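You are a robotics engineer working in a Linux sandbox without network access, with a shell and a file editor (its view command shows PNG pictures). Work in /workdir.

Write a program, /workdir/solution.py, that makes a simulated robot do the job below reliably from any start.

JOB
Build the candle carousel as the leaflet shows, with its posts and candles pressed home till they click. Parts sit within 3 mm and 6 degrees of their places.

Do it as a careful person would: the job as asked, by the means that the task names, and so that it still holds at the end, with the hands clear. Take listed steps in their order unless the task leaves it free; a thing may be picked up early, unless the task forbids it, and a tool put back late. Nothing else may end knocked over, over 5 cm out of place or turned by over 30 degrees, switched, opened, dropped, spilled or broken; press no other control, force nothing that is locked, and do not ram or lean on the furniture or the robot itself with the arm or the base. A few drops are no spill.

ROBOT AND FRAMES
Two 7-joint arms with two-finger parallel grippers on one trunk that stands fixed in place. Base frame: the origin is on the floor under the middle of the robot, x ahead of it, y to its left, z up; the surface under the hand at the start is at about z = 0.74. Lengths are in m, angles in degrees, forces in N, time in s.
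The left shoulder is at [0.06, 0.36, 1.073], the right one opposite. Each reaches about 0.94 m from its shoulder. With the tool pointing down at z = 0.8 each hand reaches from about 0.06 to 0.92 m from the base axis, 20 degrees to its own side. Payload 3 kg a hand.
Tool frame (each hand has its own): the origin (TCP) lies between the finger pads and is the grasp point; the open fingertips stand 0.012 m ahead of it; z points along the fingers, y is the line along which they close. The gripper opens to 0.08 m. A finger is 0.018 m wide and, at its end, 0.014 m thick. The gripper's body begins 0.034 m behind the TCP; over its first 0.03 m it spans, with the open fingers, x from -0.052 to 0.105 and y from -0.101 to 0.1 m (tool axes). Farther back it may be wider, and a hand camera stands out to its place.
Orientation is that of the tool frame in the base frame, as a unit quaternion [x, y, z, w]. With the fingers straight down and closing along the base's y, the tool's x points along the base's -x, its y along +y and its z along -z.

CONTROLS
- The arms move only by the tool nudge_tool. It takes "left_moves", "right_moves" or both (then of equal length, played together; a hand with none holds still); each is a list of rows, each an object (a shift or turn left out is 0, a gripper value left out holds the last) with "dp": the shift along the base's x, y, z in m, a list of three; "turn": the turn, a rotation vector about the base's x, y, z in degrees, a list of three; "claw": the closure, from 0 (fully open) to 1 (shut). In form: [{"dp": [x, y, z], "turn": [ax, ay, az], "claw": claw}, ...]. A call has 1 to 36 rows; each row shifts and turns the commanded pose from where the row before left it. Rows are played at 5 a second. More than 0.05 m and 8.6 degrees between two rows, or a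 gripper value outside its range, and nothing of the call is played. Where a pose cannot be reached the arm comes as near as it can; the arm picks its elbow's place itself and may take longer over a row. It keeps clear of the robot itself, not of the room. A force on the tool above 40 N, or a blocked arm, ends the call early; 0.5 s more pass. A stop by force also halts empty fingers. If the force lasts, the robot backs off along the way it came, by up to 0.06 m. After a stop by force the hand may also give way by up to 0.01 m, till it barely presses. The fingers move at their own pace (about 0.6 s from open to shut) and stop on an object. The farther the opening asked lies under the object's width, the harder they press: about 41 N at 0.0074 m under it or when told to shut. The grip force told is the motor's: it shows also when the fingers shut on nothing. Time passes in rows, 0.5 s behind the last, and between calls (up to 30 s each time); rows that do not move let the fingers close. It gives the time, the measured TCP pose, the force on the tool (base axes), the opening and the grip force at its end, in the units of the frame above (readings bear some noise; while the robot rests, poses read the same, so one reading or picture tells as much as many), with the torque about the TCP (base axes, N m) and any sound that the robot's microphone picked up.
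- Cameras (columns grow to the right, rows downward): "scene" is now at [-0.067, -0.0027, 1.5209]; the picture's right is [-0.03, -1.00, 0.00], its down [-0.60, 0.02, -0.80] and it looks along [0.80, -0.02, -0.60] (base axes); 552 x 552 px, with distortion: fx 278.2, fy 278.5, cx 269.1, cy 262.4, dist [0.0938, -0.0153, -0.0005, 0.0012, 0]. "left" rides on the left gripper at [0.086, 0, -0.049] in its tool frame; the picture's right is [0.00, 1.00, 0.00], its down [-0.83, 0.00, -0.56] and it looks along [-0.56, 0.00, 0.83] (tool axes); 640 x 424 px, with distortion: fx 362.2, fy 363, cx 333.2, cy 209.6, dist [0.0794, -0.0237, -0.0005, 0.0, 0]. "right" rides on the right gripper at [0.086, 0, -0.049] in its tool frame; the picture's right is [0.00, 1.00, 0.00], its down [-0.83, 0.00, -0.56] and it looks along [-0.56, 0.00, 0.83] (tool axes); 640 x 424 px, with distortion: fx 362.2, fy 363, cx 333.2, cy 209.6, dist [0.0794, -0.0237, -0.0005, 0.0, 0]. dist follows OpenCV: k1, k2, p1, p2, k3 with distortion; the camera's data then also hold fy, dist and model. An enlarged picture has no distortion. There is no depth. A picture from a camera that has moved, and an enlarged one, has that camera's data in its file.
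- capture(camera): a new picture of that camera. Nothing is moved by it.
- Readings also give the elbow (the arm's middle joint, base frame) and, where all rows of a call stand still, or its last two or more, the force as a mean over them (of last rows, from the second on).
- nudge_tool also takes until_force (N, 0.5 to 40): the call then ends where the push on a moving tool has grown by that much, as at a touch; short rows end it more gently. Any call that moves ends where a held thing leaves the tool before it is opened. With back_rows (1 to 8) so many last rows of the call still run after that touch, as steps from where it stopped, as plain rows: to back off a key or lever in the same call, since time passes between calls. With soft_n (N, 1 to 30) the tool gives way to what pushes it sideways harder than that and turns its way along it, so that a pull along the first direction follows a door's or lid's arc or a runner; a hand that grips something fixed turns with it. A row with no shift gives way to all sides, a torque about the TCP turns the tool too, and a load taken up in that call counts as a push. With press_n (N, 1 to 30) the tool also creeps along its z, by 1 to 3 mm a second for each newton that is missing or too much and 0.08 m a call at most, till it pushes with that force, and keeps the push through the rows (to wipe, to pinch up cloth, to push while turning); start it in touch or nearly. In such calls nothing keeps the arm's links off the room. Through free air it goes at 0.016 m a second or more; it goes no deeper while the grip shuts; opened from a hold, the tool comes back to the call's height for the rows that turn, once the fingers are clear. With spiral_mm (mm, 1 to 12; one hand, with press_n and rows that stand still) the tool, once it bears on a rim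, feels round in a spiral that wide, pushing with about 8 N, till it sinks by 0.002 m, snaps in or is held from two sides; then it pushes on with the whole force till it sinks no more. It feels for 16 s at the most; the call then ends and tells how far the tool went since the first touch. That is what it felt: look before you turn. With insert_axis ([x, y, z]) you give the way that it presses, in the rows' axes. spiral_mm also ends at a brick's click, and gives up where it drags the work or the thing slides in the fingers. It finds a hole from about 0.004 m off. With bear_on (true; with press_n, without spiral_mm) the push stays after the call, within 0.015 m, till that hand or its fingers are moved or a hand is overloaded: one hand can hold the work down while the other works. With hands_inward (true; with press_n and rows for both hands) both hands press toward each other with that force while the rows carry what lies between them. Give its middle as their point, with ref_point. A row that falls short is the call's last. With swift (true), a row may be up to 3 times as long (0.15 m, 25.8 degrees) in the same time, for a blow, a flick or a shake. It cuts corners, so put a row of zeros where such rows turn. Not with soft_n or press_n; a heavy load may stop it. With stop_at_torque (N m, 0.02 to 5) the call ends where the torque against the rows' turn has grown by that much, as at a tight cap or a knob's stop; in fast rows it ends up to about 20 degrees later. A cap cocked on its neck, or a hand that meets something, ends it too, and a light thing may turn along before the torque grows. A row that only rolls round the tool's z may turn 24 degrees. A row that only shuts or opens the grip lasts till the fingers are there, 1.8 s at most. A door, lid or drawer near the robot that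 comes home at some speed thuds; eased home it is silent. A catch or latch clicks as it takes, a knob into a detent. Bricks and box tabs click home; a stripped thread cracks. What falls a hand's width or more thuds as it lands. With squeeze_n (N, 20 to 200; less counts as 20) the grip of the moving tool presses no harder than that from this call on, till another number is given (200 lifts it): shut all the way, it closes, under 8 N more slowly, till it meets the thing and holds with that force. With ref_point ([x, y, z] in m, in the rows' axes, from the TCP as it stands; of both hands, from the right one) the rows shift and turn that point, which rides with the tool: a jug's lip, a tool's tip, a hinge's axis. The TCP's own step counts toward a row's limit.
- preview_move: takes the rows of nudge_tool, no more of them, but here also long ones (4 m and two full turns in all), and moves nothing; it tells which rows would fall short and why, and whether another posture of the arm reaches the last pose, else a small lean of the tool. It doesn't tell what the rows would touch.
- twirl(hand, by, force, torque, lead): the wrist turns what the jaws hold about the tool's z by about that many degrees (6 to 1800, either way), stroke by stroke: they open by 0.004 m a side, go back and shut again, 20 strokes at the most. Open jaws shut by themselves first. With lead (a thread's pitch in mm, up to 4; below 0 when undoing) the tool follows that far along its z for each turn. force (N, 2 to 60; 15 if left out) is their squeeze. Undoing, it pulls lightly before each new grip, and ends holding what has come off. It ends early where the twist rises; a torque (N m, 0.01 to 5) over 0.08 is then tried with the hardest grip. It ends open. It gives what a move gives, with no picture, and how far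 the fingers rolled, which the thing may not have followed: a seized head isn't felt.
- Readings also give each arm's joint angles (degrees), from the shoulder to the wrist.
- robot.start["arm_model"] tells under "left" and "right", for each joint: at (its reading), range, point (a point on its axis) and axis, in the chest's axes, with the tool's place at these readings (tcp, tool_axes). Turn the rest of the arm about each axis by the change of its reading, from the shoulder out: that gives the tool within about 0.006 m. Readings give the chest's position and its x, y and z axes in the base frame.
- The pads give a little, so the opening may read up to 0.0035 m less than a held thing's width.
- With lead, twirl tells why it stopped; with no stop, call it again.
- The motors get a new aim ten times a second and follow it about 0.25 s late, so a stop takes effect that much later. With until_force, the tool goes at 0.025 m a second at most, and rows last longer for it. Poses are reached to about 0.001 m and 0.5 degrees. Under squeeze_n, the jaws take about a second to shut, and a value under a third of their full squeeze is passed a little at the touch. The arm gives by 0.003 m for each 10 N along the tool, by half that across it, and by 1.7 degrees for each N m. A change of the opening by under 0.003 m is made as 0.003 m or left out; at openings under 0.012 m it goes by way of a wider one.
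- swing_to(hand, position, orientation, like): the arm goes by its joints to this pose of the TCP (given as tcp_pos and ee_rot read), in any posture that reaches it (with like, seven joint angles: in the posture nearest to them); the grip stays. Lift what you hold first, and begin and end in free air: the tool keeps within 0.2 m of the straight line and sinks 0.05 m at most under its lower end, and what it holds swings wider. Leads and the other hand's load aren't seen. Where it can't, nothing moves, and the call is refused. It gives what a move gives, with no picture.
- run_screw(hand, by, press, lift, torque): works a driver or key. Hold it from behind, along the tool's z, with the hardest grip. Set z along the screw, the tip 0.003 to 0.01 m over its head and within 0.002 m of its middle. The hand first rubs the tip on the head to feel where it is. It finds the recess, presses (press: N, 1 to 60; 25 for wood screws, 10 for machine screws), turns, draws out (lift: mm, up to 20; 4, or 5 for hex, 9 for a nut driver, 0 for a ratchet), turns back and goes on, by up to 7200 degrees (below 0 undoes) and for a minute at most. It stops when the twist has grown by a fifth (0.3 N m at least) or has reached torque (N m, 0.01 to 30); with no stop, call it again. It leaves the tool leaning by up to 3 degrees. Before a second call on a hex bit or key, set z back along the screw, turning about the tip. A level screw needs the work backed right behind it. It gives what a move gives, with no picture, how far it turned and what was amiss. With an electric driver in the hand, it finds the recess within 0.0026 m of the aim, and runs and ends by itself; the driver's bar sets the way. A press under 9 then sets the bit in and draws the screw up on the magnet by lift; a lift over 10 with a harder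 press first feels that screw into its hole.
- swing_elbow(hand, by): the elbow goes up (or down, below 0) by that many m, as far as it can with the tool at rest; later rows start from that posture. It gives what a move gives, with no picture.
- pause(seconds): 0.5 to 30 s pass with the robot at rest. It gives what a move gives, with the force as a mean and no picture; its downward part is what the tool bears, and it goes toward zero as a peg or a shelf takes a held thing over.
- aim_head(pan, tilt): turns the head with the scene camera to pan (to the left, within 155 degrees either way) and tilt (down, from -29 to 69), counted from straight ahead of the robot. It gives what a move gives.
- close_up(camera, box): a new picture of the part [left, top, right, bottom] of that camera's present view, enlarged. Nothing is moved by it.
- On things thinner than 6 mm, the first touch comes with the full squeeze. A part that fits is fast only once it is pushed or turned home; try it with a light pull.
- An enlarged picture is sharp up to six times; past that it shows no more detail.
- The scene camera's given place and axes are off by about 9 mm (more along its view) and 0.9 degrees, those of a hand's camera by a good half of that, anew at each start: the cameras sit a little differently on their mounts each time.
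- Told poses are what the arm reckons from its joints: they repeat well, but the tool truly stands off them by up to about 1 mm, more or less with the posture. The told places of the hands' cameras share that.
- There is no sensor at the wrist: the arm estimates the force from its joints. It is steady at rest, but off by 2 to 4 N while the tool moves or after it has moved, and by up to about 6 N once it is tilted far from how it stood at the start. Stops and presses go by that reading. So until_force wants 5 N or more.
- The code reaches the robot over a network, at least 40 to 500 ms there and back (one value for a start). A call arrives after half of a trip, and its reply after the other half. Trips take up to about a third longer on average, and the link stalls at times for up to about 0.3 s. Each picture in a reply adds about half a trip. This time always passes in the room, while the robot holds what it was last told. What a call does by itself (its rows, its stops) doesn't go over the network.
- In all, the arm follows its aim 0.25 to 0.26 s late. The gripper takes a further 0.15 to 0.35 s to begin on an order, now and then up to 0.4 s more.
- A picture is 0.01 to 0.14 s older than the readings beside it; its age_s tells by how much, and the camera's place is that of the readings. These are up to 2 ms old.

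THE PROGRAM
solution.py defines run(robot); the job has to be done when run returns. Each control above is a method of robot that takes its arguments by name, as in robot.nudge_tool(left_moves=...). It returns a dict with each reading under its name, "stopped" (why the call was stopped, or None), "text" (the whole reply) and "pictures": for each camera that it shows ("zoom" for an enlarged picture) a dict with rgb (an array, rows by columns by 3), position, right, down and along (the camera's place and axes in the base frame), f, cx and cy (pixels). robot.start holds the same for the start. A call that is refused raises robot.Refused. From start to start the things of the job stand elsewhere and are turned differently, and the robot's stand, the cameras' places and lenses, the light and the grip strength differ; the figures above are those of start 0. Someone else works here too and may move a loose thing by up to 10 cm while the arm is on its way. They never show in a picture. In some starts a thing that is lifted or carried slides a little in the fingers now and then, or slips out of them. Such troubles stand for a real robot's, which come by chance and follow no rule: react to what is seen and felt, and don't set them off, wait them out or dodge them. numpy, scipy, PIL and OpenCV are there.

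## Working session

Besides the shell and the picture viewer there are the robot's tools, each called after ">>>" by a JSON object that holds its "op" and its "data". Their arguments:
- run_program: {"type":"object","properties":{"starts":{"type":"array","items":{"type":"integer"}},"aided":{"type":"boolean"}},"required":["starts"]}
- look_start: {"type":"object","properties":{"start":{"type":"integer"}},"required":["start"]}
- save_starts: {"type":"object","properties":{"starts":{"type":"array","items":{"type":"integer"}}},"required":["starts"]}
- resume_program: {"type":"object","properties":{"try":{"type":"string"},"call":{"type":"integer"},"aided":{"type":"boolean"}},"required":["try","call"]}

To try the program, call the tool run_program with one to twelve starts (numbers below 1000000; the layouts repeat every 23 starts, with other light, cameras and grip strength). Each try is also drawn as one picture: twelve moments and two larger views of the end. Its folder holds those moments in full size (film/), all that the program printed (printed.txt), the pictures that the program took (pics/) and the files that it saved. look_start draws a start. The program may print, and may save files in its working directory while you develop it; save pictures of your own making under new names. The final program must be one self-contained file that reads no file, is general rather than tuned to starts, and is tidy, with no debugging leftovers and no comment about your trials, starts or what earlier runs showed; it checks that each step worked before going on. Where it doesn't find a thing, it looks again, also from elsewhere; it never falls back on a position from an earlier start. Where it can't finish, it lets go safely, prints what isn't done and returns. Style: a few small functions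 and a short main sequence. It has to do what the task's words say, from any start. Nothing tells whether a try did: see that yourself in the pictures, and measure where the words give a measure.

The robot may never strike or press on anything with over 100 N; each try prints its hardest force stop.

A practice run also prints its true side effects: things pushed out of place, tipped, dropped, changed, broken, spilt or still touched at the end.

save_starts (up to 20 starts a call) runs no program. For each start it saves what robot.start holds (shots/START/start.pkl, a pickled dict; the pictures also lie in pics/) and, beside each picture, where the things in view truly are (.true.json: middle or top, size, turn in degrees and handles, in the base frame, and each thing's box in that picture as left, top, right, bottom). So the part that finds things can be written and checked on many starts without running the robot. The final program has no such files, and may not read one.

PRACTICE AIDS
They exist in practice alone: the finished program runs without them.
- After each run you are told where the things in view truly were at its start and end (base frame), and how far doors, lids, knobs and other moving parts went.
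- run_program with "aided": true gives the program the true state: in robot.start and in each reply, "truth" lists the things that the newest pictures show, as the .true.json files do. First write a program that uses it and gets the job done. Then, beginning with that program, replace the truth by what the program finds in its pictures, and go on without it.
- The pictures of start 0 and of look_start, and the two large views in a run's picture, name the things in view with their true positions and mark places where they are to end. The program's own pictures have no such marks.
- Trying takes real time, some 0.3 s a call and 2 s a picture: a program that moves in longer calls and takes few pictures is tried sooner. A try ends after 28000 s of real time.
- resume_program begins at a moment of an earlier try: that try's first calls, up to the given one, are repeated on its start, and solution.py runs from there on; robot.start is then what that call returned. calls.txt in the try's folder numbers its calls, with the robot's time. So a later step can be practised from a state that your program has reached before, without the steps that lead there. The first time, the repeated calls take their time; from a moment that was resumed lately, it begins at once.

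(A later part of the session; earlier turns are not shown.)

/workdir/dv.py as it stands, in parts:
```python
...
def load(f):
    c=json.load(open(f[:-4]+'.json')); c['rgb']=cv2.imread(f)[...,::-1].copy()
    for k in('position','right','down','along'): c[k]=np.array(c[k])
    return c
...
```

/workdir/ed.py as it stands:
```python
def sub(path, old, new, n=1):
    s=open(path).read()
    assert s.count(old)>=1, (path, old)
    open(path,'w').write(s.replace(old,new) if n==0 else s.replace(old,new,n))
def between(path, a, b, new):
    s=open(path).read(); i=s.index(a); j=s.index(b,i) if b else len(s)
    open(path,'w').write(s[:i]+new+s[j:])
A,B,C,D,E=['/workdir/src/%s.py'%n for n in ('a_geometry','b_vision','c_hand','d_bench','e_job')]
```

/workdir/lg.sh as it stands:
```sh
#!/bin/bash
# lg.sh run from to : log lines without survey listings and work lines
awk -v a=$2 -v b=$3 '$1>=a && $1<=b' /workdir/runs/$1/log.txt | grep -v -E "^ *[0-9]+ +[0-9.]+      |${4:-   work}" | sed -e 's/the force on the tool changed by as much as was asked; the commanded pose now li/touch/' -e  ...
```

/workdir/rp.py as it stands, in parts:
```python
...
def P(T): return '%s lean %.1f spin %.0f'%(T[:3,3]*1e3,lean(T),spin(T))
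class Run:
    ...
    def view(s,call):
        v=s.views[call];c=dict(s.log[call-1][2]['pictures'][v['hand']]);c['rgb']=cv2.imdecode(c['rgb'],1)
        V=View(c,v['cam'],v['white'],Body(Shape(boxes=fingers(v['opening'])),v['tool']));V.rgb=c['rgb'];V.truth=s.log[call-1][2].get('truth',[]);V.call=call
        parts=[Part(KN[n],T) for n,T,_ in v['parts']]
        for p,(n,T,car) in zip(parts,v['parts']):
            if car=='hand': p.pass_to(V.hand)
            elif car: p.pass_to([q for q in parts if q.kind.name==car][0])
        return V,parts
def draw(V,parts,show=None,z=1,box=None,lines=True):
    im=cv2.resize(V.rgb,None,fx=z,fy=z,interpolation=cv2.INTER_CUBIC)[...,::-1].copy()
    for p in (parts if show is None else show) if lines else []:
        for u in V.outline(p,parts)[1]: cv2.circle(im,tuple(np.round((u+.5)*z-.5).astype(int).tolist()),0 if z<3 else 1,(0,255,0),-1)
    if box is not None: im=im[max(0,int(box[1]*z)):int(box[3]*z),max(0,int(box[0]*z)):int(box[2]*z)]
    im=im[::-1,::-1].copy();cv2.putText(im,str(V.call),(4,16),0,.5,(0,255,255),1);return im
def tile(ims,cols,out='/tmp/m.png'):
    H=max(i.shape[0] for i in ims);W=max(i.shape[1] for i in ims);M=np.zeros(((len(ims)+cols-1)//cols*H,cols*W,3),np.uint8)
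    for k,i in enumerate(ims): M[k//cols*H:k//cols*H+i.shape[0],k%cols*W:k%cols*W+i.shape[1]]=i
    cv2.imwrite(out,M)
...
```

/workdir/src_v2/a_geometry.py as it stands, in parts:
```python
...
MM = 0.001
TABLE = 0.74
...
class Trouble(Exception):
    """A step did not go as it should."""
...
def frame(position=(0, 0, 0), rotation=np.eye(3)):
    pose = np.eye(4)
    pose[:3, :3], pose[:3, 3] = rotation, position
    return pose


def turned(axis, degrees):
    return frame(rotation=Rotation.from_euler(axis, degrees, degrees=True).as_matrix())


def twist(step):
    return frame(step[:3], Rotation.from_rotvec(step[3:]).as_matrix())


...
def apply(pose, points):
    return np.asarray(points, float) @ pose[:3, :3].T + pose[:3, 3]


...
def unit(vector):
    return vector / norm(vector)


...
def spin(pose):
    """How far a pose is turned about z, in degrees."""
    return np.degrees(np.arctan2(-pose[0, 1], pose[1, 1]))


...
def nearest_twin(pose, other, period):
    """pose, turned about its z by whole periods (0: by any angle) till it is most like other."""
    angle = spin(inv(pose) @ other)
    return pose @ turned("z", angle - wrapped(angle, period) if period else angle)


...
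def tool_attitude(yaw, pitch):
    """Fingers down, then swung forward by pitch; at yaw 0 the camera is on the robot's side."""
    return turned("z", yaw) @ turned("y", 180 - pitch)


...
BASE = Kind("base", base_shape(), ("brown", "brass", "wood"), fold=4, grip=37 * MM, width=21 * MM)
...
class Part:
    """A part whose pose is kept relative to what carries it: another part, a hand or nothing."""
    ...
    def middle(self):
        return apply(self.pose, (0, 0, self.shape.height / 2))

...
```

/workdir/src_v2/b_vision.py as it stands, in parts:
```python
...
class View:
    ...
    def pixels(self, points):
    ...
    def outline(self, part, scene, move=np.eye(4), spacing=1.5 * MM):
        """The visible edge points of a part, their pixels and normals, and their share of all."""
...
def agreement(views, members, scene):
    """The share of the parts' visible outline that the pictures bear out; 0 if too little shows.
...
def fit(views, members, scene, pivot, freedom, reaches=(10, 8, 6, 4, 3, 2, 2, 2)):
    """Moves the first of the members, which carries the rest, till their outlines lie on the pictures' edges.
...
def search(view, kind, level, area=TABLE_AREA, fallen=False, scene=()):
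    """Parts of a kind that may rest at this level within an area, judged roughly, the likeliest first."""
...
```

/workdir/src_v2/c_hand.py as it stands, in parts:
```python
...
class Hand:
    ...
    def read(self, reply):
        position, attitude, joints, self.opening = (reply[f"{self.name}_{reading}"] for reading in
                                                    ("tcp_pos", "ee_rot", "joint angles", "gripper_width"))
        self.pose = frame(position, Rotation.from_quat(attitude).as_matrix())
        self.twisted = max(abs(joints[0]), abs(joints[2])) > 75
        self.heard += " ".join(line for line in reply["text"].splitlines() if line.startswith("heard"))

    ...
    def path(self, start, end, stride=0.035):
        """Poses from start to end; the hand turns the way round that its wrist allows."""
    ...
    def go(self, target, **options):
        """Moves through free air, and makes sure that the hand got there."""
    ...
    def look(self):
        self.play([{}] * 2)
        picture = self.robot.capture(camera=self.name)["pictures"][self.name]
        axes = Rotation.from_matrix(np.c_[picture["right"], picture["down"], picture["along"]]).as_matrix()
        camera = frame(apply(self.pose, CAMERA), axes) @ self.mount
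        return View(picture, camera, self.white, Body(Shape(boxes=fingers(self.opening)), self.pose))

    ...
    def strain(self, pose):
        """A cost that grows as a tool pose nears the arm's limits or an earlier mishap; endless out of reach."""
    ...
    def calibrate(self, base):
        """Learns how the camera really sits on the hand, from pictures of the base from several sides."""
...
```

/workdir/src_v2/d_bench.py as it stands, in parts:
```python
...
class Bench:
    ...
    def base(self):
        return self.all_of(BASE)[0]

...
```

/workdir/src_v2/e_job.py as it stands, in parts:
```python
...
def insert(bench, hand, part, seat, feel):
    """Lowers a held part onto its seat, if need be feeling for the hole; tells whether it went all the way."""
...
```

```bash
cd /workdir && grep -h calibrated runs/02*/log.txt runs/01[4-9]*/log.txt | cut -c1-150; cat cal7.py | head -60
```

```text
  37   74.5 calibrated left [ 4.8 -1.5  2.9] [4.8 3.5 0.2] [679.5  57.9 739.3] lean 0.0 spin 88 vs truth [-0.5 -1.1 -0.2]
  57  109.8 calibrated right [-2.7  4.5  6.8] [-4.   2.6 -0.7] [680.   58.8 740.2] lean 0.0 spin 88 vs truth [-0.  -0.2  0.7]
  36   73.6 calibrated left [-0.1 -5.9 10.5] [ 1.2 -1.5  3.8] [723.4  34.4 739.2] lean 0.0 spin 0 vs truth [ 0.4  0.4 -0.3]
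  56  107.9 calibrated right [2.3 1.8 1.7] [1.7 1.7 0.3] [722.9  33.9 739.8] lean 0.0 spin 1 vs truth [-0.1 -0.1  0.3]
  36   63.0 calibrated left [2.7 1.8 2.2] [-2.  -2.3  6.7] [702.6 112.7 739.8] lean 0.1 spin 86 vs truth [-0.4  0.7  0.3]
  56   94.8 calibrated right [-1.6  1.4 -2. ] [-4.  -4.6 -1.4] [702.9 112.3 739.8] lean 0.1 spin 86 vs truth [-0.1  0.2  0.3]
  37   74.8 calibrated left [ 4.1 -1.2  3. ] [ 5.3  5.3 -0.9] [679.4  57.9 739.6] lean 0.0 spin 88 vs truth [-0.5 -1.1  0.1]
  57  109.6 calibrated right [2.2 4.7 7.7] [-1.9 -7.1  0.2] [679.5  58.4 739.5] lean 0.2 spin 88 vs truth [-0.5 -0.5 -0. ]
  36   76.7 calibrated left [-1.4 -5.5  9.6] [ 1.5  3.2 -0.6] [723.   34.5 739.7] lean 0.0 spin 1 vs truth [0.  0.5 0.2]
  56  111.8 calibrated right [2.2 2.  1.1] [1.4 1.7 0.8] [723.1  33.9 740.1] lean 0.0 spin 1 vs truth [ 0.1 -0.1  0.6]
  37   67.4 calibrated left [ 2.8  1.5 14. ] [-4.9  0.7 -3.7] [689.8 113.6 739.8] lean 0.0 spin 1 vs truth [-0.2  0.6  0.3]
  57  100.6 calibrated right [4.6 3.9 0.6] [-1.6  3.1  6.4] [689.9 113.9 740.1] lean 0.0 spin 1 vs truth [-0.1  0.9  0.6]
  37   74.1 calibrated left [ 4.1  4.9 -4.8] [ 1.7 -1.2  2.3] [738.2  -2.1 740.6] lean 0.0 spin 4 vs truth [ 1.2 -0.1  1.1]
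  57  110.5 calibrated right [ 0.6 -1.9  6.9] [0.1 4.1 0.3] [737.1  -1.6 740.3] lean 0.0 spin 4 vs truth [0.1 0.4 0.8]
  36   66.6 calibrated left [ 0.4 -0.5  4.9] [-0.3  5.1 -1.2] [782.8  58.1 740.4] lean 0.0 spin -0 vs truth [0.8 0.1 0.9]
  53   95.5 calibrated right [ 4.9 -1.4 -8.8] [-4.   3.1  0.4] [782.4  57.5 739.5] lean 0.0 spin -0 vs truth [ 0.4 -0.5  0. ]
  36   66.0 calibrated left [3.3 1.9 2.1] [-1.7 -1.   2.2] [702.7 113.  739.9] lean 0.0 spin 86 vs truth [-0.2  1.   0.4]
  56   98.2 calibrated right [-1.5  1.  -1.8] [-4.  -4.7 -1.7] [702.8 112.3 739.4] lean 0.0 spin 86 vs truth [-0.2  0.3 -0.1]
  31   55.2 calibrated left [-2.4  1.3 -2.8] [-5.3  4.7 -4.5] [769.   14.6 739.8] lean 0.1 spin 0 vs truth [-1.  -0.4  0.3]
  49   82.4 calibrated right [-4.6  3.7 -0.8] [-2.8 -6.7  5.9] [768.8  15.4 739.5] lean 0.0 spin 0 vs truth [-1.2  0.4  0. ]
  30   49.6 calibrated left [3.1 1.2 5.9] [-1.9  0.6 -2.7] [720.1 -35.5 739.9] lean 0.0 spin 0 vs truth [ 0.1 -0.5  0.4]
  48   75.6 calibrated right [0.9 0.  8. ] [-0.5  3.3 -4.3] [719.9 -35.5 740.6] lean 0.0 spin 0 vs truth [-0.1 -0.5  1.1]
  30   53.7 calibrated left [  1.6  -3.6 -11.2] [-1.   0.3  2.8] [658.9 -42.2 740.3] lean 0.0 spin -1 vs truth [-0.  -0.2  0.8]
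  48   80.0 calibrated right [ 3.7  1.2 -0.9] [1.  2.5 5.7] [658.3 -43.2 739.5] lean 0.0 spin -1 vs truth [-0.7 -1.2  0. ]
  33   64.9 calibrated left [-0.9  3.9  3.8] [-0.8  0.8  2. ] [691.1 113.6 740.4] lean 0.0 spin 1 vs truth [1.1 0.6 0.9]
  51   96.0 calibrated right [-5.5 -1.8 -4.6] [ 0.6 -0.3 -1.6] [690.8 113.4 740.5] lean 0.0 spin 1 vs truth [0.8 0.4 1. ]
  37   69.9 calibrated left [ 2.2  0.7 10.4] [-1.1  3.7  2.7] [669.9  64.8 739.5] lean 0.0 spin 0 vs truth [-0.1 -0.2 -0. ]
  57  105.3 calibrated right [-4.1 -2.5 -6.3] [-3.1 -2.4 -1.3] [670.   64.  740.2] lean 0.0 spin -0 vs truth [ 0.  -0.9  0.7]
  37   71.7 calibrated left [ 4.2  4.6 -4.9] [ 1.3 -1.6  2.1] [738.2  -2.1 740.4] lean 0.0 spin 4 vs truth [ 1.2 -0.1  0.9]
  57  106.4 calibrated right [ 0.3 -2.   7.1] [ 0.6  5.3 -0.2] [736.9  -1.6 740.1] lean 0.0 spin 4 vs truth [-0.1  0.4  0.6]
  37   61.5 calibrated left [ 1.9  0.4 10.6] [-0.7  4.   2.9] [669.6  65.  739.2] lean 0.0 spin 0 vs truth [-0.4  0.  -0.3]
  57   95.6 calibrated right [-4.  -2.4 -6.3] [-3.1 -1.9 -1.8] [669.9  64.3 740.2] lean 0.0 spin 0 vs truth [-0.1 -0.7  0.7]
  37   73.0 calibrated left [8.1 2.2 3.3] [-1.7 -2.8 -2.5] [708.3   0.  739.1] lean 0.0 spin 10 vs truth [-0.7 -1.  -0.4]
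  57  108.1 calibrated right [-2.9 -3.1 -4.9] [ 3.5  0.5 -0.4] [708.5   0.9 740.1] lean 0.0 spin 10 vs truth [-0.5 -0.1  0.6]
src=open('cal3.py').read()
src=src.replace("MR=np.load('MR.npy')","p5=np.load('p5.npy');ML=nudged(np.eye(4),p5[:6]);MR=nudged(np.eye(4),p5[6:12])")
src=src.replace("S={'base'","""def wheel(d):
    lines=[]
    for a in range(0,360,45):
        q=np.array([[20,d['y0'],d['z0']],[88,d['y1'],d['z1']],[20,d['y2'],d['z2']],[88,d['y3'],d['z3']]])@turn('z',a).T
        lines+=[q[:2],q[2:]]
    return Shape([(0,0,[(d['R'],d['h']-2,0),(d['R'],d['h']),(d['r'],d['h'],0),(d['r'],d['s']),(d['tr'],d['top'])])],[],lines)
S={'base'""").replace("tr=6,top=45),[.763,-.315,.746],0)","tr=6,top=45,y0=4,z0=14,y1=14,z1=20,y2=-4,z2=10,y3=-14,z3=5),[.763,-.315,.746],12)").replace("('base','turntable','cross')","('base','turntable','cross','wheel')").replace("'wheel':[1]","'wheel':[0,3]").replace("[1.5]*len(D)","[2.5]*len(D)").replace("[5,5,4,3,3,3,2,2,2,2]","[9,9,7,7,5,5,4,3,3,3,2,2,2,2]")
exec(src)
v=View(load('runs/003_start0/pics/002_left.png'),ML)
def ray(v,u): 
    x=cv2.undistortPoints(np.array([[u]],float),np.array([[v.lens[0],0,v.lens[2]],[0,v.lens[1],v.lens[3]],[0,0,1]]),np.array(v.dist,float))[0,0]
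    return v.pose[:3,:3]@np.r_[x,1]
o=v.pose[:3,3];c=[]
for u in((108,387),(545,377)):
    r=ray(v,(639-u[0],423-u[1]));c.append(o+r*(.74-o[2])/r[2]);print('leaflet foot',c[-1])
r=ray(v,(639-128,423-92));print('top',o+r*(c[0][1]-o[1])/r[1])
```

```bash
cd /workdir && cat > t_cal0.py <<'EOF'
"""collect: for each run and hand, the calibration views and where held parts' grip points lie in the camera frame"""
from rp import *
import os
out={}
names=[os.path.basename(d) for d in sorted(glob.glob('runs/0[12]*')) if os.path.exists(d+'/log.pkl')]
for name in names:
    txt=open(f'runs/{name}/log.txt').read().split('\n')
    cal={l.split()[3]:int(l.split()[0]) for l in txt if 'calibrated' in l}
    if len(cal)<2 or name<'014': continue
    R=Run(name)
    for h in cal:
        lo=0 if h=='left' else cal['left']
        cs=[c for c,v in R.views.items() if v['hand']==h and lo<c<=cal[h] and v['parts']]
        held=[]
        for c,v in R.views.items():
            if v['hand']!=h or h not in R.log[c-1][2]['pictures']: continue
            hp=[i for i,(n,T,car) in enumerate(v['parts']) if car=='hand' and n in('post','candle','turntable','cross','vane wheel','snowman') and norm((inv(v['tool'])@T)[:3,3])<0.12]
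            if not hp or len(held)>=8: continue
            V,parts=R.view(c);p=parts[hp[0]];T=p.pose;best=[]
            for dy in (0,-2.5,2.5):
                p.pose=v['tool']@frame((0,dy*MM,0))@inv(v['tool'])@T
                fit([V],[p],parts,v['tool'],(2,4,3,1,1,3));best.append((agreement([V],[p],parts),p.pose))
            m,p.pose=max(best,key=first)
            if m>0.55: held.append((c,p.kind.name,m,apply(inv(V.pose)@p.pose,(0,0,p.kind.grip))))
        last=[v for c,v in R.views.items() if v['hand']==h][-1]
        ys=[apply(inv(R.views[c]['tool'])@R.views[c]['cam'],P)[1]*1e3 for c,_,_,P in held]
        print(name,h,cs,np.array(ys),flush=True)
        out[name,h]=dict(cs=cs,held=held)
pickle.dump(out,open('/tmp/cal0.pkl','wb'))
EOF
time python t_cal0.py
```

```text
014_start1 left [19, 22, 25, 28, 31] [0.5 0.5 0.5 0.4 0.4 0.4 0.5 0.6]
014_start1 right [37, 40, 43, 46, 49] [0.3 0.5 0.2 0.1 0.5 0.6]
014_start2 left [18, 21, 24, 27, 30] [0.2 0.4 0.2 0.2 0.3 0.3 0.  0.1]
014_start2 right [36, 39, 42, 45, 48] [-0.1 -0.2  0.2 -0.2 -0.  -0.2  0.2  0. ]
014_start3 left [18, 21, 24, 27, 30] [ 0. -0.]
014_start3 right [36, 39, 42, 45, 48] []
014_start4 left [18, 21, 24, 27, 30, 33] [0.1 0.1 0.2 0.1 0.2 0.2 0.1 0. ]
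014_start4 right [39, 42, 45, 48, 51] []
018_start5 left [25, 28, 31, 34, 37] [-0.4 -0.4 -0.4]
018_start5 right [45, 48, 51, 54, 57] []
018_start6 left [25, 28, 31, 34, 37] [0.1 0.3]
018_start6 right [45, 48, 51, 54, 57] []
019_start5 left [25, 28, 31, 34, 37] [-0.6 -0.4 -0.7 -0.7 -0.5 -0.5 -0.6 -0.6]
019_start5 right [45, 48, 51, 54, 57] []
019_start7 left [25, 28, 31, 34, 37] [-0.6 -0.6 -0.6 -0.6 -0.6 -0.5 -0.7 -0.5]
019_start7 right [45, 48, 51, 54, 57] [-0.1 -0.   0.1 -0.1  0.   0.1  0.1]
021_start10 left [25, 28, 31, 34, 37] []
021_start10 right [45, 48, 51, 54, 57] []
021_start11 left [24, 27, 30, 33, 36] []
021_start11 right [44, 47, 50, 53, 56] []
021_start9 left [24, 27, 30, 33, 36] []
021_start9 right [44, 47, 50, 53, 56] []
023_start10 left [25, 28, 31, 34, 37] [-0.8 -0.8 -0.8 -0.6 -0.7 -0.7 -0.4 -0.4]
023_start10 right [45, 48, 51, 54, 57] [3.4 3.1 3.2 3.2 3.6 3.3 3.4 3.3]
023_start11 left [24, 27, 30, 33, 36] [0.4 0.4 0.4 0.5 0.4 0.4 0.2 0.3]
023_start11 right [44, 47, 50, 53, 56] [-0.1  0.  -0.  -0.2 -0.2 -0.1 -0.3]
023_start27 left [25, 28, 31, 34, 37] [-0.6 -0.6 -0.5 -0.4 -0.5 -0.5 -0.5 -0.5]
023_start27 right [45, 48, 51, 54, 57] [ 0.  -0.1 -0.1]
023_start6 left [25, 28, 31, 34, 37] [-0.1  0.1  0.1  0.1  0.  -0.  -0.   0.1]
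023_start6 right [45, 48, 51, 54, 57] [-0.   0.5  0.6  0.3  0.4  0.3  0.2  0.3]
023_start8 left [24, 27, 30, 33, 36] [0.6 0.6 0.6 0.6 0.6 0.6 0.6 0.4]
023_start8 right [44, 47, 50, 53] [-0.2 -0.2 -0.7 -0.1  0.1 -0.1]
023_start9 left [24, 27, 30, 33, 36] [-0.5 -0.3 -0.4 -0.3 -0.2 -0.2 -0.4 -0.6]
023_start9 right [44, 47, 50, 53, 56] [0.1 0.2 0.2 0.2]
real	0m29.222s
user	0m25.887s
sys	0m0.471s
```

```bash
cd /workdir && cat > t_cal1.py <<'EOF'
from rp import *
D=pickle.load(open('/tmp/cal0.pkl','rb'))
def old(R,cs):
    S=[]
    for c in cs:
        view,parts=R.view(c);base=parts[0]
        for seen in search(view, BASE, TABLE, [(at - 0.02, at + 0.02) for at in base.middle[:2]])[:1]:
            seen.pose = nearest_twin(seen.pose, base.pose, 90);p0=seen.pose
            fit([view], [seen], [], seen.pose, (8, 8, 8, 2, 2, 4))
            a=agreement([view], [seen], [])
            print('   ',c,P(p0),'->',P(seen.pose),'%.2f share %.2f'%(a,view.outline(seen,[])[3]))
            S.append(draw(view,[seen]))
    return S
ims=[]
for name,h in (('023_start10','right'),('021_start10','right')):
    R=Run(name);print(name);ims+=old(R,D[name,h]['cs'])
tile(ims[:6],3)
EOF
python t_cal1.py
```

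```text
023_start10
    45 [666.1  57.9 740. ] lean 0.0 spin 94 -> [670.6  60.9 737. ] lean 2.5 spin 91 0.62 share 0.53
    48 [672.8  57.9 740. ] lean 0.0 spin 90 -> [671.3  59.4 744.4] lean 0.3 spin 88 0.85 share 0.86
    51 [670.6  57.9 740. ] lean 0.0 spin 85 -> [671.4  52.8 739.9] lean 0.6 spin 88 0.91 share 0.56
    54 [675.   51.2 740. ] lean 0.0 spin 85 -> [676.2  50.6 744.2] lean 0.4 spin 88 0.86 share 0.78
    57 [679.5  49.  740. ] lean 0.0 spin 85 -> [680.9  48.9 742.2] lean 0.5 spin 88 0.86 share 0.55
021_start10
    45 [668.4  66.8 740. ] lean 0.0 spin 72 -> [667.8  65.9 741.1] lean 0.4 spin 72 0.37 share 0.63
    48 [672.8  57.9 740. ] lean 0.0 spin 90 -> [671.2  59.6 744.3] lean 0.2 spin 88 0.86 share 0.87
    51 [670.6  57.9 740. ] lean 0.0 spin 85 -> [671.4  52.7 740.1] lean 0.8 spin 88 0.91 share 0.56
    54 [675.   51.3 740. ] lean 0.0 spin 85 -> [676.2  50.5 744.1] lean 0.5 spin 88 0.86 share 0.78
    57 [679.5  49.1 740. ] lean 0.0 spin 85 -> [681.1  48.9 742.4] lean 0.4 spin 88 0.84 share 0.54
```

View /tmp/m.png

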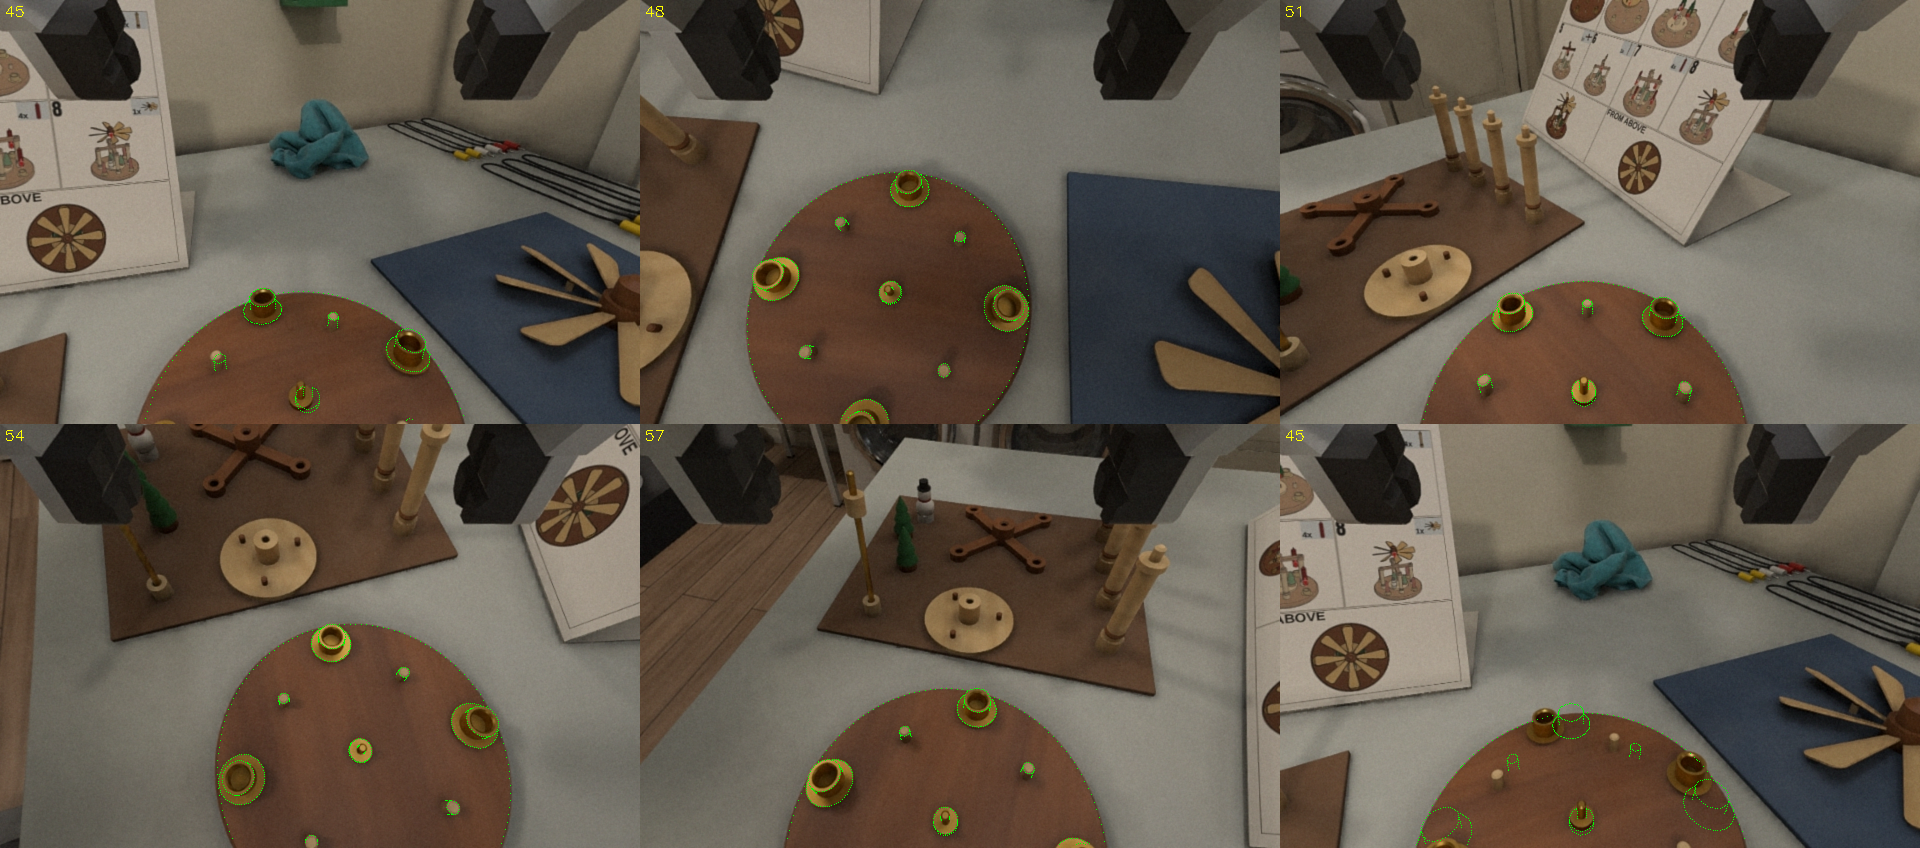

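```bash
cd /workdir && cat > /tmp/e1.py <<'EOF'
from ed import *
between(C, "    def calibrate(self, base):", None, '''    def calibrate(self, base):
        """Learns how the camera really sits on the hand, from pictures of the base from several sides."""
        views, homeward = [], unit((self.shoulder - base.middle) * (1, 1, 0))
        for yaw, pitch in (65, 5), (45, -15), (25, 25), (-5, -12), (-45, 20), (-75, -10), (-105, 5):
            facing = frame(base.middle) @ tool_attitude(yaw * self.side, pitch) @ frame((0.03, 0, -0.22))
            poses = [frame(homeward * back) @ facing for back in np.arange(0, 0.17, 0.02)]
            for pose in [pose for pose in poses if self.strain(pose) < 7][:1]:
                self.go(pose)
                views.append(self.look())
        correction, base.pose = solve_mount(views, base.pose)
        self.mount = self.mount @ correction


''')
s=open(B).read().rstrip('\n')+'''


def sight_base(view, expected):
    """The best fit of the base in one picture, near an expected pose: its mark, pose and outline points."""
    guesses = search(view, BASE, TABLE, [(at - 0.02, at + 0.02) for at in expected[:2, 3]])
    fits = []
    for pose in [expected] + [nearest_twin(guess.pose, expected, 90) for guess in guesses]:
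        seen = Part(BASE, pose)
        fit([view], [seen], [], pose, (8, 8, 8, 2, 2, 4))
        fits.append((agreement([view], [seen], []), seen.pose, view.outline(seen, [])[0][::10]))
    return max(fits, key=first)


def solve_mount(views, believed):
    """The correction of a camera's pose, and the pose of the base, that make all its pictures agree."""
    level = frame((*believed[:2, 3], TABLE)) @ turned("z", spin(believed))
    likely = np.r_[[6 * MM] * 3, [0.015] * 3, 0.02, 0.02, MM, 0.002, 0.002, 0.1]

    def expected(view, values):
        return view.pose @ inv(view.pose @ twist(values[:6])) @ level @ twist(values[6:])

    def misfit(values):
        errors = [(view.pixels(apply(expected(view, values) @ inv(pose), points)) - view.pixels(points)).ravel()
                  * 4 / np.sqrt(len(points)) for view, _, pose, points in sightings]
        return np.concatenate([values / likely, *errors])

    values = np.zeros(12)
    for _ in range(2):
        sightings = [(view, *sight_base(view, expected(view, values))) for view in views]
        enough = max([0.55] + [0.8 * mark for _, mark, *_ in sightings])
        sightings = [sighting for sighting in sightings if sighting[1] > enough]
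        if len(sightings) < 3:
            raise Trouble("a hand's camera does not see the base well")
        values = least_squares(misfit, values, x_scale=0.01).x
    return twist(values[:6]), level @ twist(values[6:])


'''
open(B,'w').write(s)
EOF
cp -r src src_v3 && python /tmp/e1.py 2>&1 || PYTHONPATH=/workdir python /tmp/e1.py
cat > t_cal2.py <<'EOF'
from rp import *
import rp
D=pickle.load(open('/tmp/cal0.pkl','rb'))
sb=rp.sight_base;marks=[]
def w(v,e):
    r=sb(v,e);marks.append(r[0]);return r
rp.sight_base=w
for (name,h),d in D.items():
    if name<'019':continue
    R=Run(name);vs_=[R.view(c) for c in d['cs']];t=time.process_time();marks.clear()
    M,bp=solve_mount([v for v,_ in vs_],vs_[0][1][0].pose)
    c0=d['cs'][0];nom=inv(R.views[c0]['tool'])@R.views[c0]['cam']
    ys=[apply(nom@M,P)[1]*1e3 for c,_,_,P in d['held']]
    y0=[apply(inv(R.views[c]['tool'])@R.views[c]['cam'],P)[1]*1e3 for c,_,_,P in d['held']]
    print(name,h,M[:3,3]*1e3,'old %.1f new %.1f'%(np.mean(y0) if y0 else np.nan,np.mean(ys) if ys else np.nan),np.round(np.array(marks)*100).astype(int),'%.1fs'%(time.process_time()-t),flush=True)
EOF
python t_cal2.py
```

```text
019_start5 left [ 2.5  0.5 10.6] old -0.6 new -0.1 [90 82 93 79 63 90 81 94 82 87] 5.1s
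019_start5 right [-4.3 -2.4 -6.3] old nan new nan [90 82 88 84 82 90 83 88 84 83] 5.3s
019_start7 left [8.2 2.2 3.3] old -0.6 new -0.5 [93 87 92 89 88 93 87 92 89 88] 5.5s
019_start7 right [-2.9 -3.1 -4.9] old 0.0 new 0.0 [91 86 90 85 85 91 86 90 86 85] 5.5s
021_start10 left [ 4.5 -1.2  3.1] old nan new nan [94 84 93 62 88 94 84 93 83 88] 4.6s
021_start10 right [-2.7  4.4  7.1] old nan new nan [37 86 91 86 84 92 86 91 86 85] 5.5s
021_start11 left [-0.4 -6.  11.4] old nan new nan [86 54 83 54 84 86 84 91 83 84] 5.0s
021_start11 right [2.3 1.8 1.7] old nan new nan [90 83 90 86 86 91 83 90 86 86] 4.6s
021_start9 left [2.7 1.7 2.2] old nan new nan [89 82 93 79 88 89 82 92 79 88] 4.7s
021_start9 right [-1.6  1.4 -2. ] old nan new nan [93 90 93 89 89 93 90 93 89 89] 5.1s
023_start10 left [ 4.2 -1.2  3. ] old -0.6 new -0.7 [93 84 93 83 89 93 84 93 83 89] 4.6s
023_start10 right [-2.7  4.1  7.2] old 3.3 new -0.1 [62 85 91 86 86 92 86 92 86 86] 5.3s
023_start11 left [-0.6 -5.7 11.1] old 0.4 new 0.8 [85 76 89 50 83 86 83 89 83 83] 5.2s
023_start11 right [2.1 2.  1.1] old -0.1 new 0.1 [90 85 89 86 85 90 86 90 86 85] 5.1s
023_start27 left [ 3.3  1.8 14.6] old -0.5 new -0.3 [90 60 91 80 51 90 79 90 80 84] 5.0s
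023_start27 right [4.7 4.  0.5] old -0.1 new -0.1 [90 85 91 85 89 90 85 91 85 89] 6.1s
023_start6 left [ 4.8  4.8 -4.8] old 0.0 new 0.5 [86 82 90 84 84 86 82 90 84 84] 5.3s
023_start6 right [ 0.7 -1.9  6.9] old 0.3 new 0.4 [89 82 86 84 84 89 82 86 84 84] 4.7s
023_start8 left [ 0.3 -0.6  4.9] old 0.6 new 0.4 [87 87 91 84 82 87 87 91 84 82] 4.7s
023_start8 right [ 5.5 -0.6 -9.2] old -0.2 new 0.3 [92 91 88 77 92 91 89 88] 4.1s
023_start9 left [3.3 1.9 2.1] old -0.4 new -0.3 [91 82 95 80 89 91 82 95 80 89] 4.4s
023_start9 right [-1.5  1.  -1.8] old 0.2 new 0.1 [94 90 94 89 88 94 90 94 89 88] 5.2s
```

```bash
cd /workdir && cat > /tmp/j.py <<'EOF'
import sys; sys.path.insert(0,'/workdir')
from rp import *
def show(name,a,b,h):
    R=Run(name)
    for c in range(a,b+1):
        n,k,o=R.log[c-1]
        if n=='capture' or (n=='nudge_tool' and h+'_moves' not in k): continue
        T=frame(o[h+'_tcp_pos'],Rotation.from_quat(o[h+'_ee_rot']).as_matrix())
        print(c,n,len(k.get(h+'_moves',[])),P(T),o[h+'_joint angles'],o[h+'_elbow'],[l[:200] for l in o['text'].split('\n') if 'short' in l or 'limit' in l])
show('023_start9',405,440,'right');show('023_start27',378,396,'right')
EOF
python /tmp/j.py; ./lg.sh 023_start9 400 425; ./lg.sh 023_start27 375 395
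```

```text
406 nudge_tool 1 [ 300.3 -659.3 1099.8] lean 179.9 spin 0 [0.6, -43.4, -43.7, 142.6, -29.6, 74.1, -25.4] [-0.1131, -0.419, 1.344] []
409 swing_to 0 [ 300.4 -659.3 1099.7] lean 179.9 spin 0 [0.6, -43.4, -43.7, 142.6, -29.6, 74.1, -25.4] [-0.1131, -0.419, 1.344] []
411 nudge_tool 17 [ 565.1 -250.6  860.9] lean 170.1 spin 120 [130.7, -31.1, -122.3, 130.6, -27.3, 39.2, -92.3] [0.244, -0.4669, 1.321] []
412 nudge_tool 1 [ 564.7 -248.5  860. ] lean 170.1 spin 120 [131.1, -31.2, -122.4, 130.6, -27.5, 39.1, -91.9] [0.2451, -0.466, 1.32] []
413 nudge_tool 2 [ 564.7 -248.6  859.9] lean 170.1 spin 120 [131.1, -31.2, -122.4, 130.6, -27.5, 39.1, -92.0] [0.2451, -0.466, 1.32] []
415 nudge_tool 1 [ 564.8 -249.   850. ] lean 169.6 spin 120 [132.8, -31.9, -124.6, 130.6, -27.2, 37.7, -92.6] [0.2501, -0.4659, 1.317] []
416 nudge_tool 2 [ 563.9 -249.   800.7] lean 170.1 spin 120 [138.7, -37.7, -132.2, 129.2, -34.5, 33.6, -88.4] [0.2779, -0.4702, 1.2891] []
417 nudge_tool 1 [ 564.  -249.1  800.7] lean 170.1 spin 120 [138.7, -37.7, -132.2, 129.2, -34.5, 33.6, -88.3] [0.2779, -0.4702, 1.2891] []
418 nudge_tool 5 [ 563.6 -249.4  957.3] lean 170.0 spin 120 [115.2, -20.2, -103.8, 129.6, -13.4, 49.6, -99.8] [0.1867, -0.441, 1.3632] []
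419 nudge_tool 17 [523.8 101.5 958.1] lean 169.9 spin 3 [163.6, -72.8, -90.7, 102.6, -83.4, 84.2, 83.6] [0.3729, -0.3661, 1.1651] ['right hand out of reach, approached as far as the arm can: row 17 (row 17: joint 1 at its end (1 is at the shoulder); short by 0.017 m and 5.0 degrees)']
420 nudge_tool 1 [523.5 101.4 957.9] lean 169.9 spin 3 [163.6, -72.7, -90.8, 102.7, -83.2, 84.1, 83.8] [0.3729, -0.3658, 1.1661] ['right hand out of reach, approached as far as the arm can: row 1 (row 1: joint 1 at its end (1 is at the shoulder); short by 0.017 m and 5.0 degrees)']
421 nudge_tool 1 [523.5 101.5 957.9] lean 170.0 spin 3 [163.6, -72.6, -90.8, 102.7, -83.2, 84.1, 83.9] [0.3729, -0.3658, 1.1661] ['right hand out of reach, approached as far as the arm can: row 1 (row 1: joint 1 at its end (1 is at the shoulder); short by 0.017 m and 5.0 degrees)']
422 nudge_tool 4 [ 523.3  101.5 1080.2] lean 170.0 spin 3 [163.6, -53.6, -90.6, 96.3, -63.5, 83.1, 76.8] [0.3279, -0.3531, 1.2599] []
423 nudge_tool 23 [ 301.3 -659.5 1100.4] lean 179.6 spin 0 [35.8, -81.1, -56.1, 137.9, -58.3, 104.8, 0.3] [-0.147, -0.5941, 1.1669] []
424 swing_to 0 [ 299.6 -659.7 1100.4] lean 179.8 spin 0 [1.1, -44.0, -44.1, 142.6, -30.2, 74.3, -25.2] [-0.1158, -0.4208, 1.341] []
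425 nudge_tool 1 [ 300.3 -660.4 1099.5] lean 179.9 spin -0 [1.1, -43.7, -44.2, 142.5, -30.1, 74.1, -24.8] [-0.114, -0.421, 1.3419] []
426 nudge_tool 17 [ 564.1 -249.1  856.8] lean 170.2 spin 120 [130.7, -32.2, -122.1, 130.5, -29.1, 39.4, -90.7] [0.2469, -0.47, 1.317] []
427 nudge_tool 2 [ 563.8 -249.5  800.8] lean 170.2 spin 120 [137.7, -38.4, -131.2, 129.0, -36.0, 34.3, -87.4] [0.2789, -0.475, 1.2871] []
428 nudge_tool 1 [ 563.8 -249.5  800.8] lean 170.2 spin 120 [137.7, -38.4, -131.2, 129.0, -36.0, 34.3, -87.4] [0.2789, -0.475, 1.2871] []
429 nudge_tool 2 [ 563.7 -249.5  860. ] lean 170.2 spin 120 [130.1, -31.8, -121.5, 130.6, -28.7, 39.7, -91.2] [0.245, -0.4701, 1.3191] []
430 nudge_tool 7 [ 563.9 -248.4 1080.4] lean 170.1 spin 120 [91.9, -20.4, -76.5, 121.0, -11.2, 66.8, -98.7] [0.143, -0.4491, 1.3758] []
431 nudge_tool 17 [ 299.5 -660.2 1100.5] lean 179.6 spin -0 [6.1, -47.7, -47.5, 142.2, -34.1, 76.7, -21.3] [-0.129, -0.4411, 1.3269] []
432 swing_to 0 [ 299.8 -659.9 1100.4] lean 179.7 spin -0 [1.1, -44.0, -44.2, 142.6, -30.3, 74.2, -24.8] [-0.116, -0.4209, 1.3409] []
433 nudge_tool 1 [ 300.1 -659.9 1099.2] lean 179.6 spin -0 [1.5, -43.5, -44.4, 142.2, -29.9, 74.7, -24.9] [-0.1128, -0.4221, 1.3428] []
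380 swing_to 0 [ 300.  -659.5 1099.9] lean 179.6 spin 0 [8.0, -48.7, -48.7, 141.8, -35.0, 77.9, -20.6] [-0.1309, -0.4491, 1.3221] []
382 nudge_tool 19 [493.9 -72.4 940.5] lean 170.4 spin 135 [140.3, -21.8, -108.1, 130.2, -15.8, 46.2, -92.4] [0.2189, -0.39, 1.3569] []
383 nudge_tool 3 [494.4 -68.1 861.3] lean 169.9 spin 135 [151.8, -32.5, -121.7, 129.9, -28.9, 38.8, -84.9] [0.2748, -0.3962, 1.3161] []
384 nudge_tool 2 [494.3 -68.1 861.3] lean 169.8 spin 135 [151.8, -32.5, -121.7, 129.9, -28.9, 38.8, -84.9] [0.2748, -0.3962, 1.3161] []
386 nudge_tool 1 [494.2 -68.9 852.2] lean 169.8 spin 135 [152.8, -33.6, -123.1, 129.8, -30.2, 38.0, -84.3] [0.2802, -0.396, 1.3111] []
387 nudge_tool 2 [495.1 -70.5 801.6] lean 169.9 spin 135 [152.5, -44.9, -125.0, 127.3, -46.3, 37.7, -74.5] [0.3191, -0.4191, 1.263] []
388 nudge_tool 1 [495.1 -70.4 801.7] lean 169.9 spin 135 [152.5, -44.9, -125.0, 127.3, -46.3, 37.7, -74.5] [0.319, -0.4179, 1.263] []
389 nudge_tool 5 [495.5 -70.1 957.4] lean 169.8 spin 135 [132.5, -34.2, -98.1, 127.8, -30.3, 53.2, -81.5] [0.247, -0.4429, 1.3281] []
390 nudge_tool 19 [511.9 105.7 956.5] lean 169.8 spin 3 [163.6, -72.8, -90.6, 104.2, -83.5, 83.7, 84.9] [0.373, -0.3659, 1.1659] ['right hand out of reach, approached as far as the arm can: row 19 (row 19: joint 1 at its end (1 is at the shoulder); short by 0.007 m and 4.0 degrees)']
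391 nudge_tool 1 [511.6 105.7 956.5] lean 169.8 spin 3 [163.5, -72.7, -90.6, 104.2, -83.4, 83.6, 84.7] [0.3729, -0.367, 1.1659] ['right hand out of reach, approached as far as the arm can: row 1 (row 1: joint 1 at its end (1 is at the shoulder); short by 0.007 m and 4.0 degrees)']
392 nudge_tool 1 [511.6 105.7 956.6] lean 169.8 spin 3 [163.5, -72.7, -90.6, 104.2, -83.4, 83.6, 84.7] [0.3729, -0.367, 1.1659] ['right hand out of reach, approached as far as the arm can: row 1 (row 1: joint 1 at its end (1 is at the shoulder); short by 0.007 m and 4.0 degrees)']
393 nudge_tool 4 [ 511.5  105.5 1079.5] lean 169.8 spin 3 [163.4, -57.9, -86.9, 97.6, -67.6, 85.9, 78.8] [0.3379, -0.3571, 1.2449] []
394 nudge_tool 23 [ 299.9 -659.9 1101.1] lean 180.0 spin -0 [36.1, -81.9, -55.9, 137.7, -58.3, 105.6, 1.0] [-0.147, -0.596, 1.1632] []
395 swing_to 0 [ 299.8 -660.4 1100.4] lean 179.7 spin 0 [8.6, -49.5, -49.0, 141.9, -36.0, 78.1, -19.9] [-0.1341, -0.4518, 1.319] []
396 nudge_tool 1 [ 300.1 -659.9 1099.8] lean 179.4 spin 0 [8.9, -49.0, -49.2, 141.5, -35.6, 78.6, -20.0] [-0.1309, -0.453, 1.321] []
 400 642.4 -> ['heard: snap'] [0.6944, 0.1097, 0.8173] [-3.9, 3.2, 15.6] 0.0138
 401 643.2 pressed True
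 405 646.5 rest candle moved [ 0.1 -0.1 0.2] lean 0.0 0.63 vs truth [-0.3 1. 3.2]
 405 646.5 DONE candle
 405 646.5 CHOOSE 7s right candle [ 565. -249.5 744.3] lean 0.0 spin 0 | tool [ 565. -249.5 800.3] lean 170.0 spin 120 | seat [ 0. 86. 23.]
 414 672.6 rest candle moved [-0.9 0.5 0.4] lean 0.0 0.60 vs truth [-0.9 0.9 1.7]
 417 678.3 fetched [ 564.1 -249.1 744.7] lean 0.0 spin 0 vs truth [0.1 0.9 1.7] w 13.8 local [ 9.6 -0.1 55.1] lean 170.1 spin 120
 421 685.9 TROUBLE in put the right hand does not reach its aim
 376 574.4 rest spindle moved [ 0.4 -1. 0.1] lean 0.8 0.90 vs truth [-0.8 1.1 0.2]
 376 574.4 DONE spindle
 376 574.4 CHOOSE 10s right candle [494.6 -70. 745.7] lean 0.0 spin 0 | tool [494.6 -70. 801.7] lean 170.0 spin 135 | seat [-86. 0. 23.]
 385 604.8 rest candle moved [-0. 0.8 0.1] lean 0.0 0.63 vs truth [-0.4 0.7 2.8]
 388 609.6 fetched [494.6 -69.3 745.8] lean 0.0 spin 0 vs truth [-0.4 0.7 2.8] w 14.1 local [ 8.7 -0.5 55.2] lean 169.9 spin 135
 392 617.5 TROUBLE in put the right hand does not reach its aim
```

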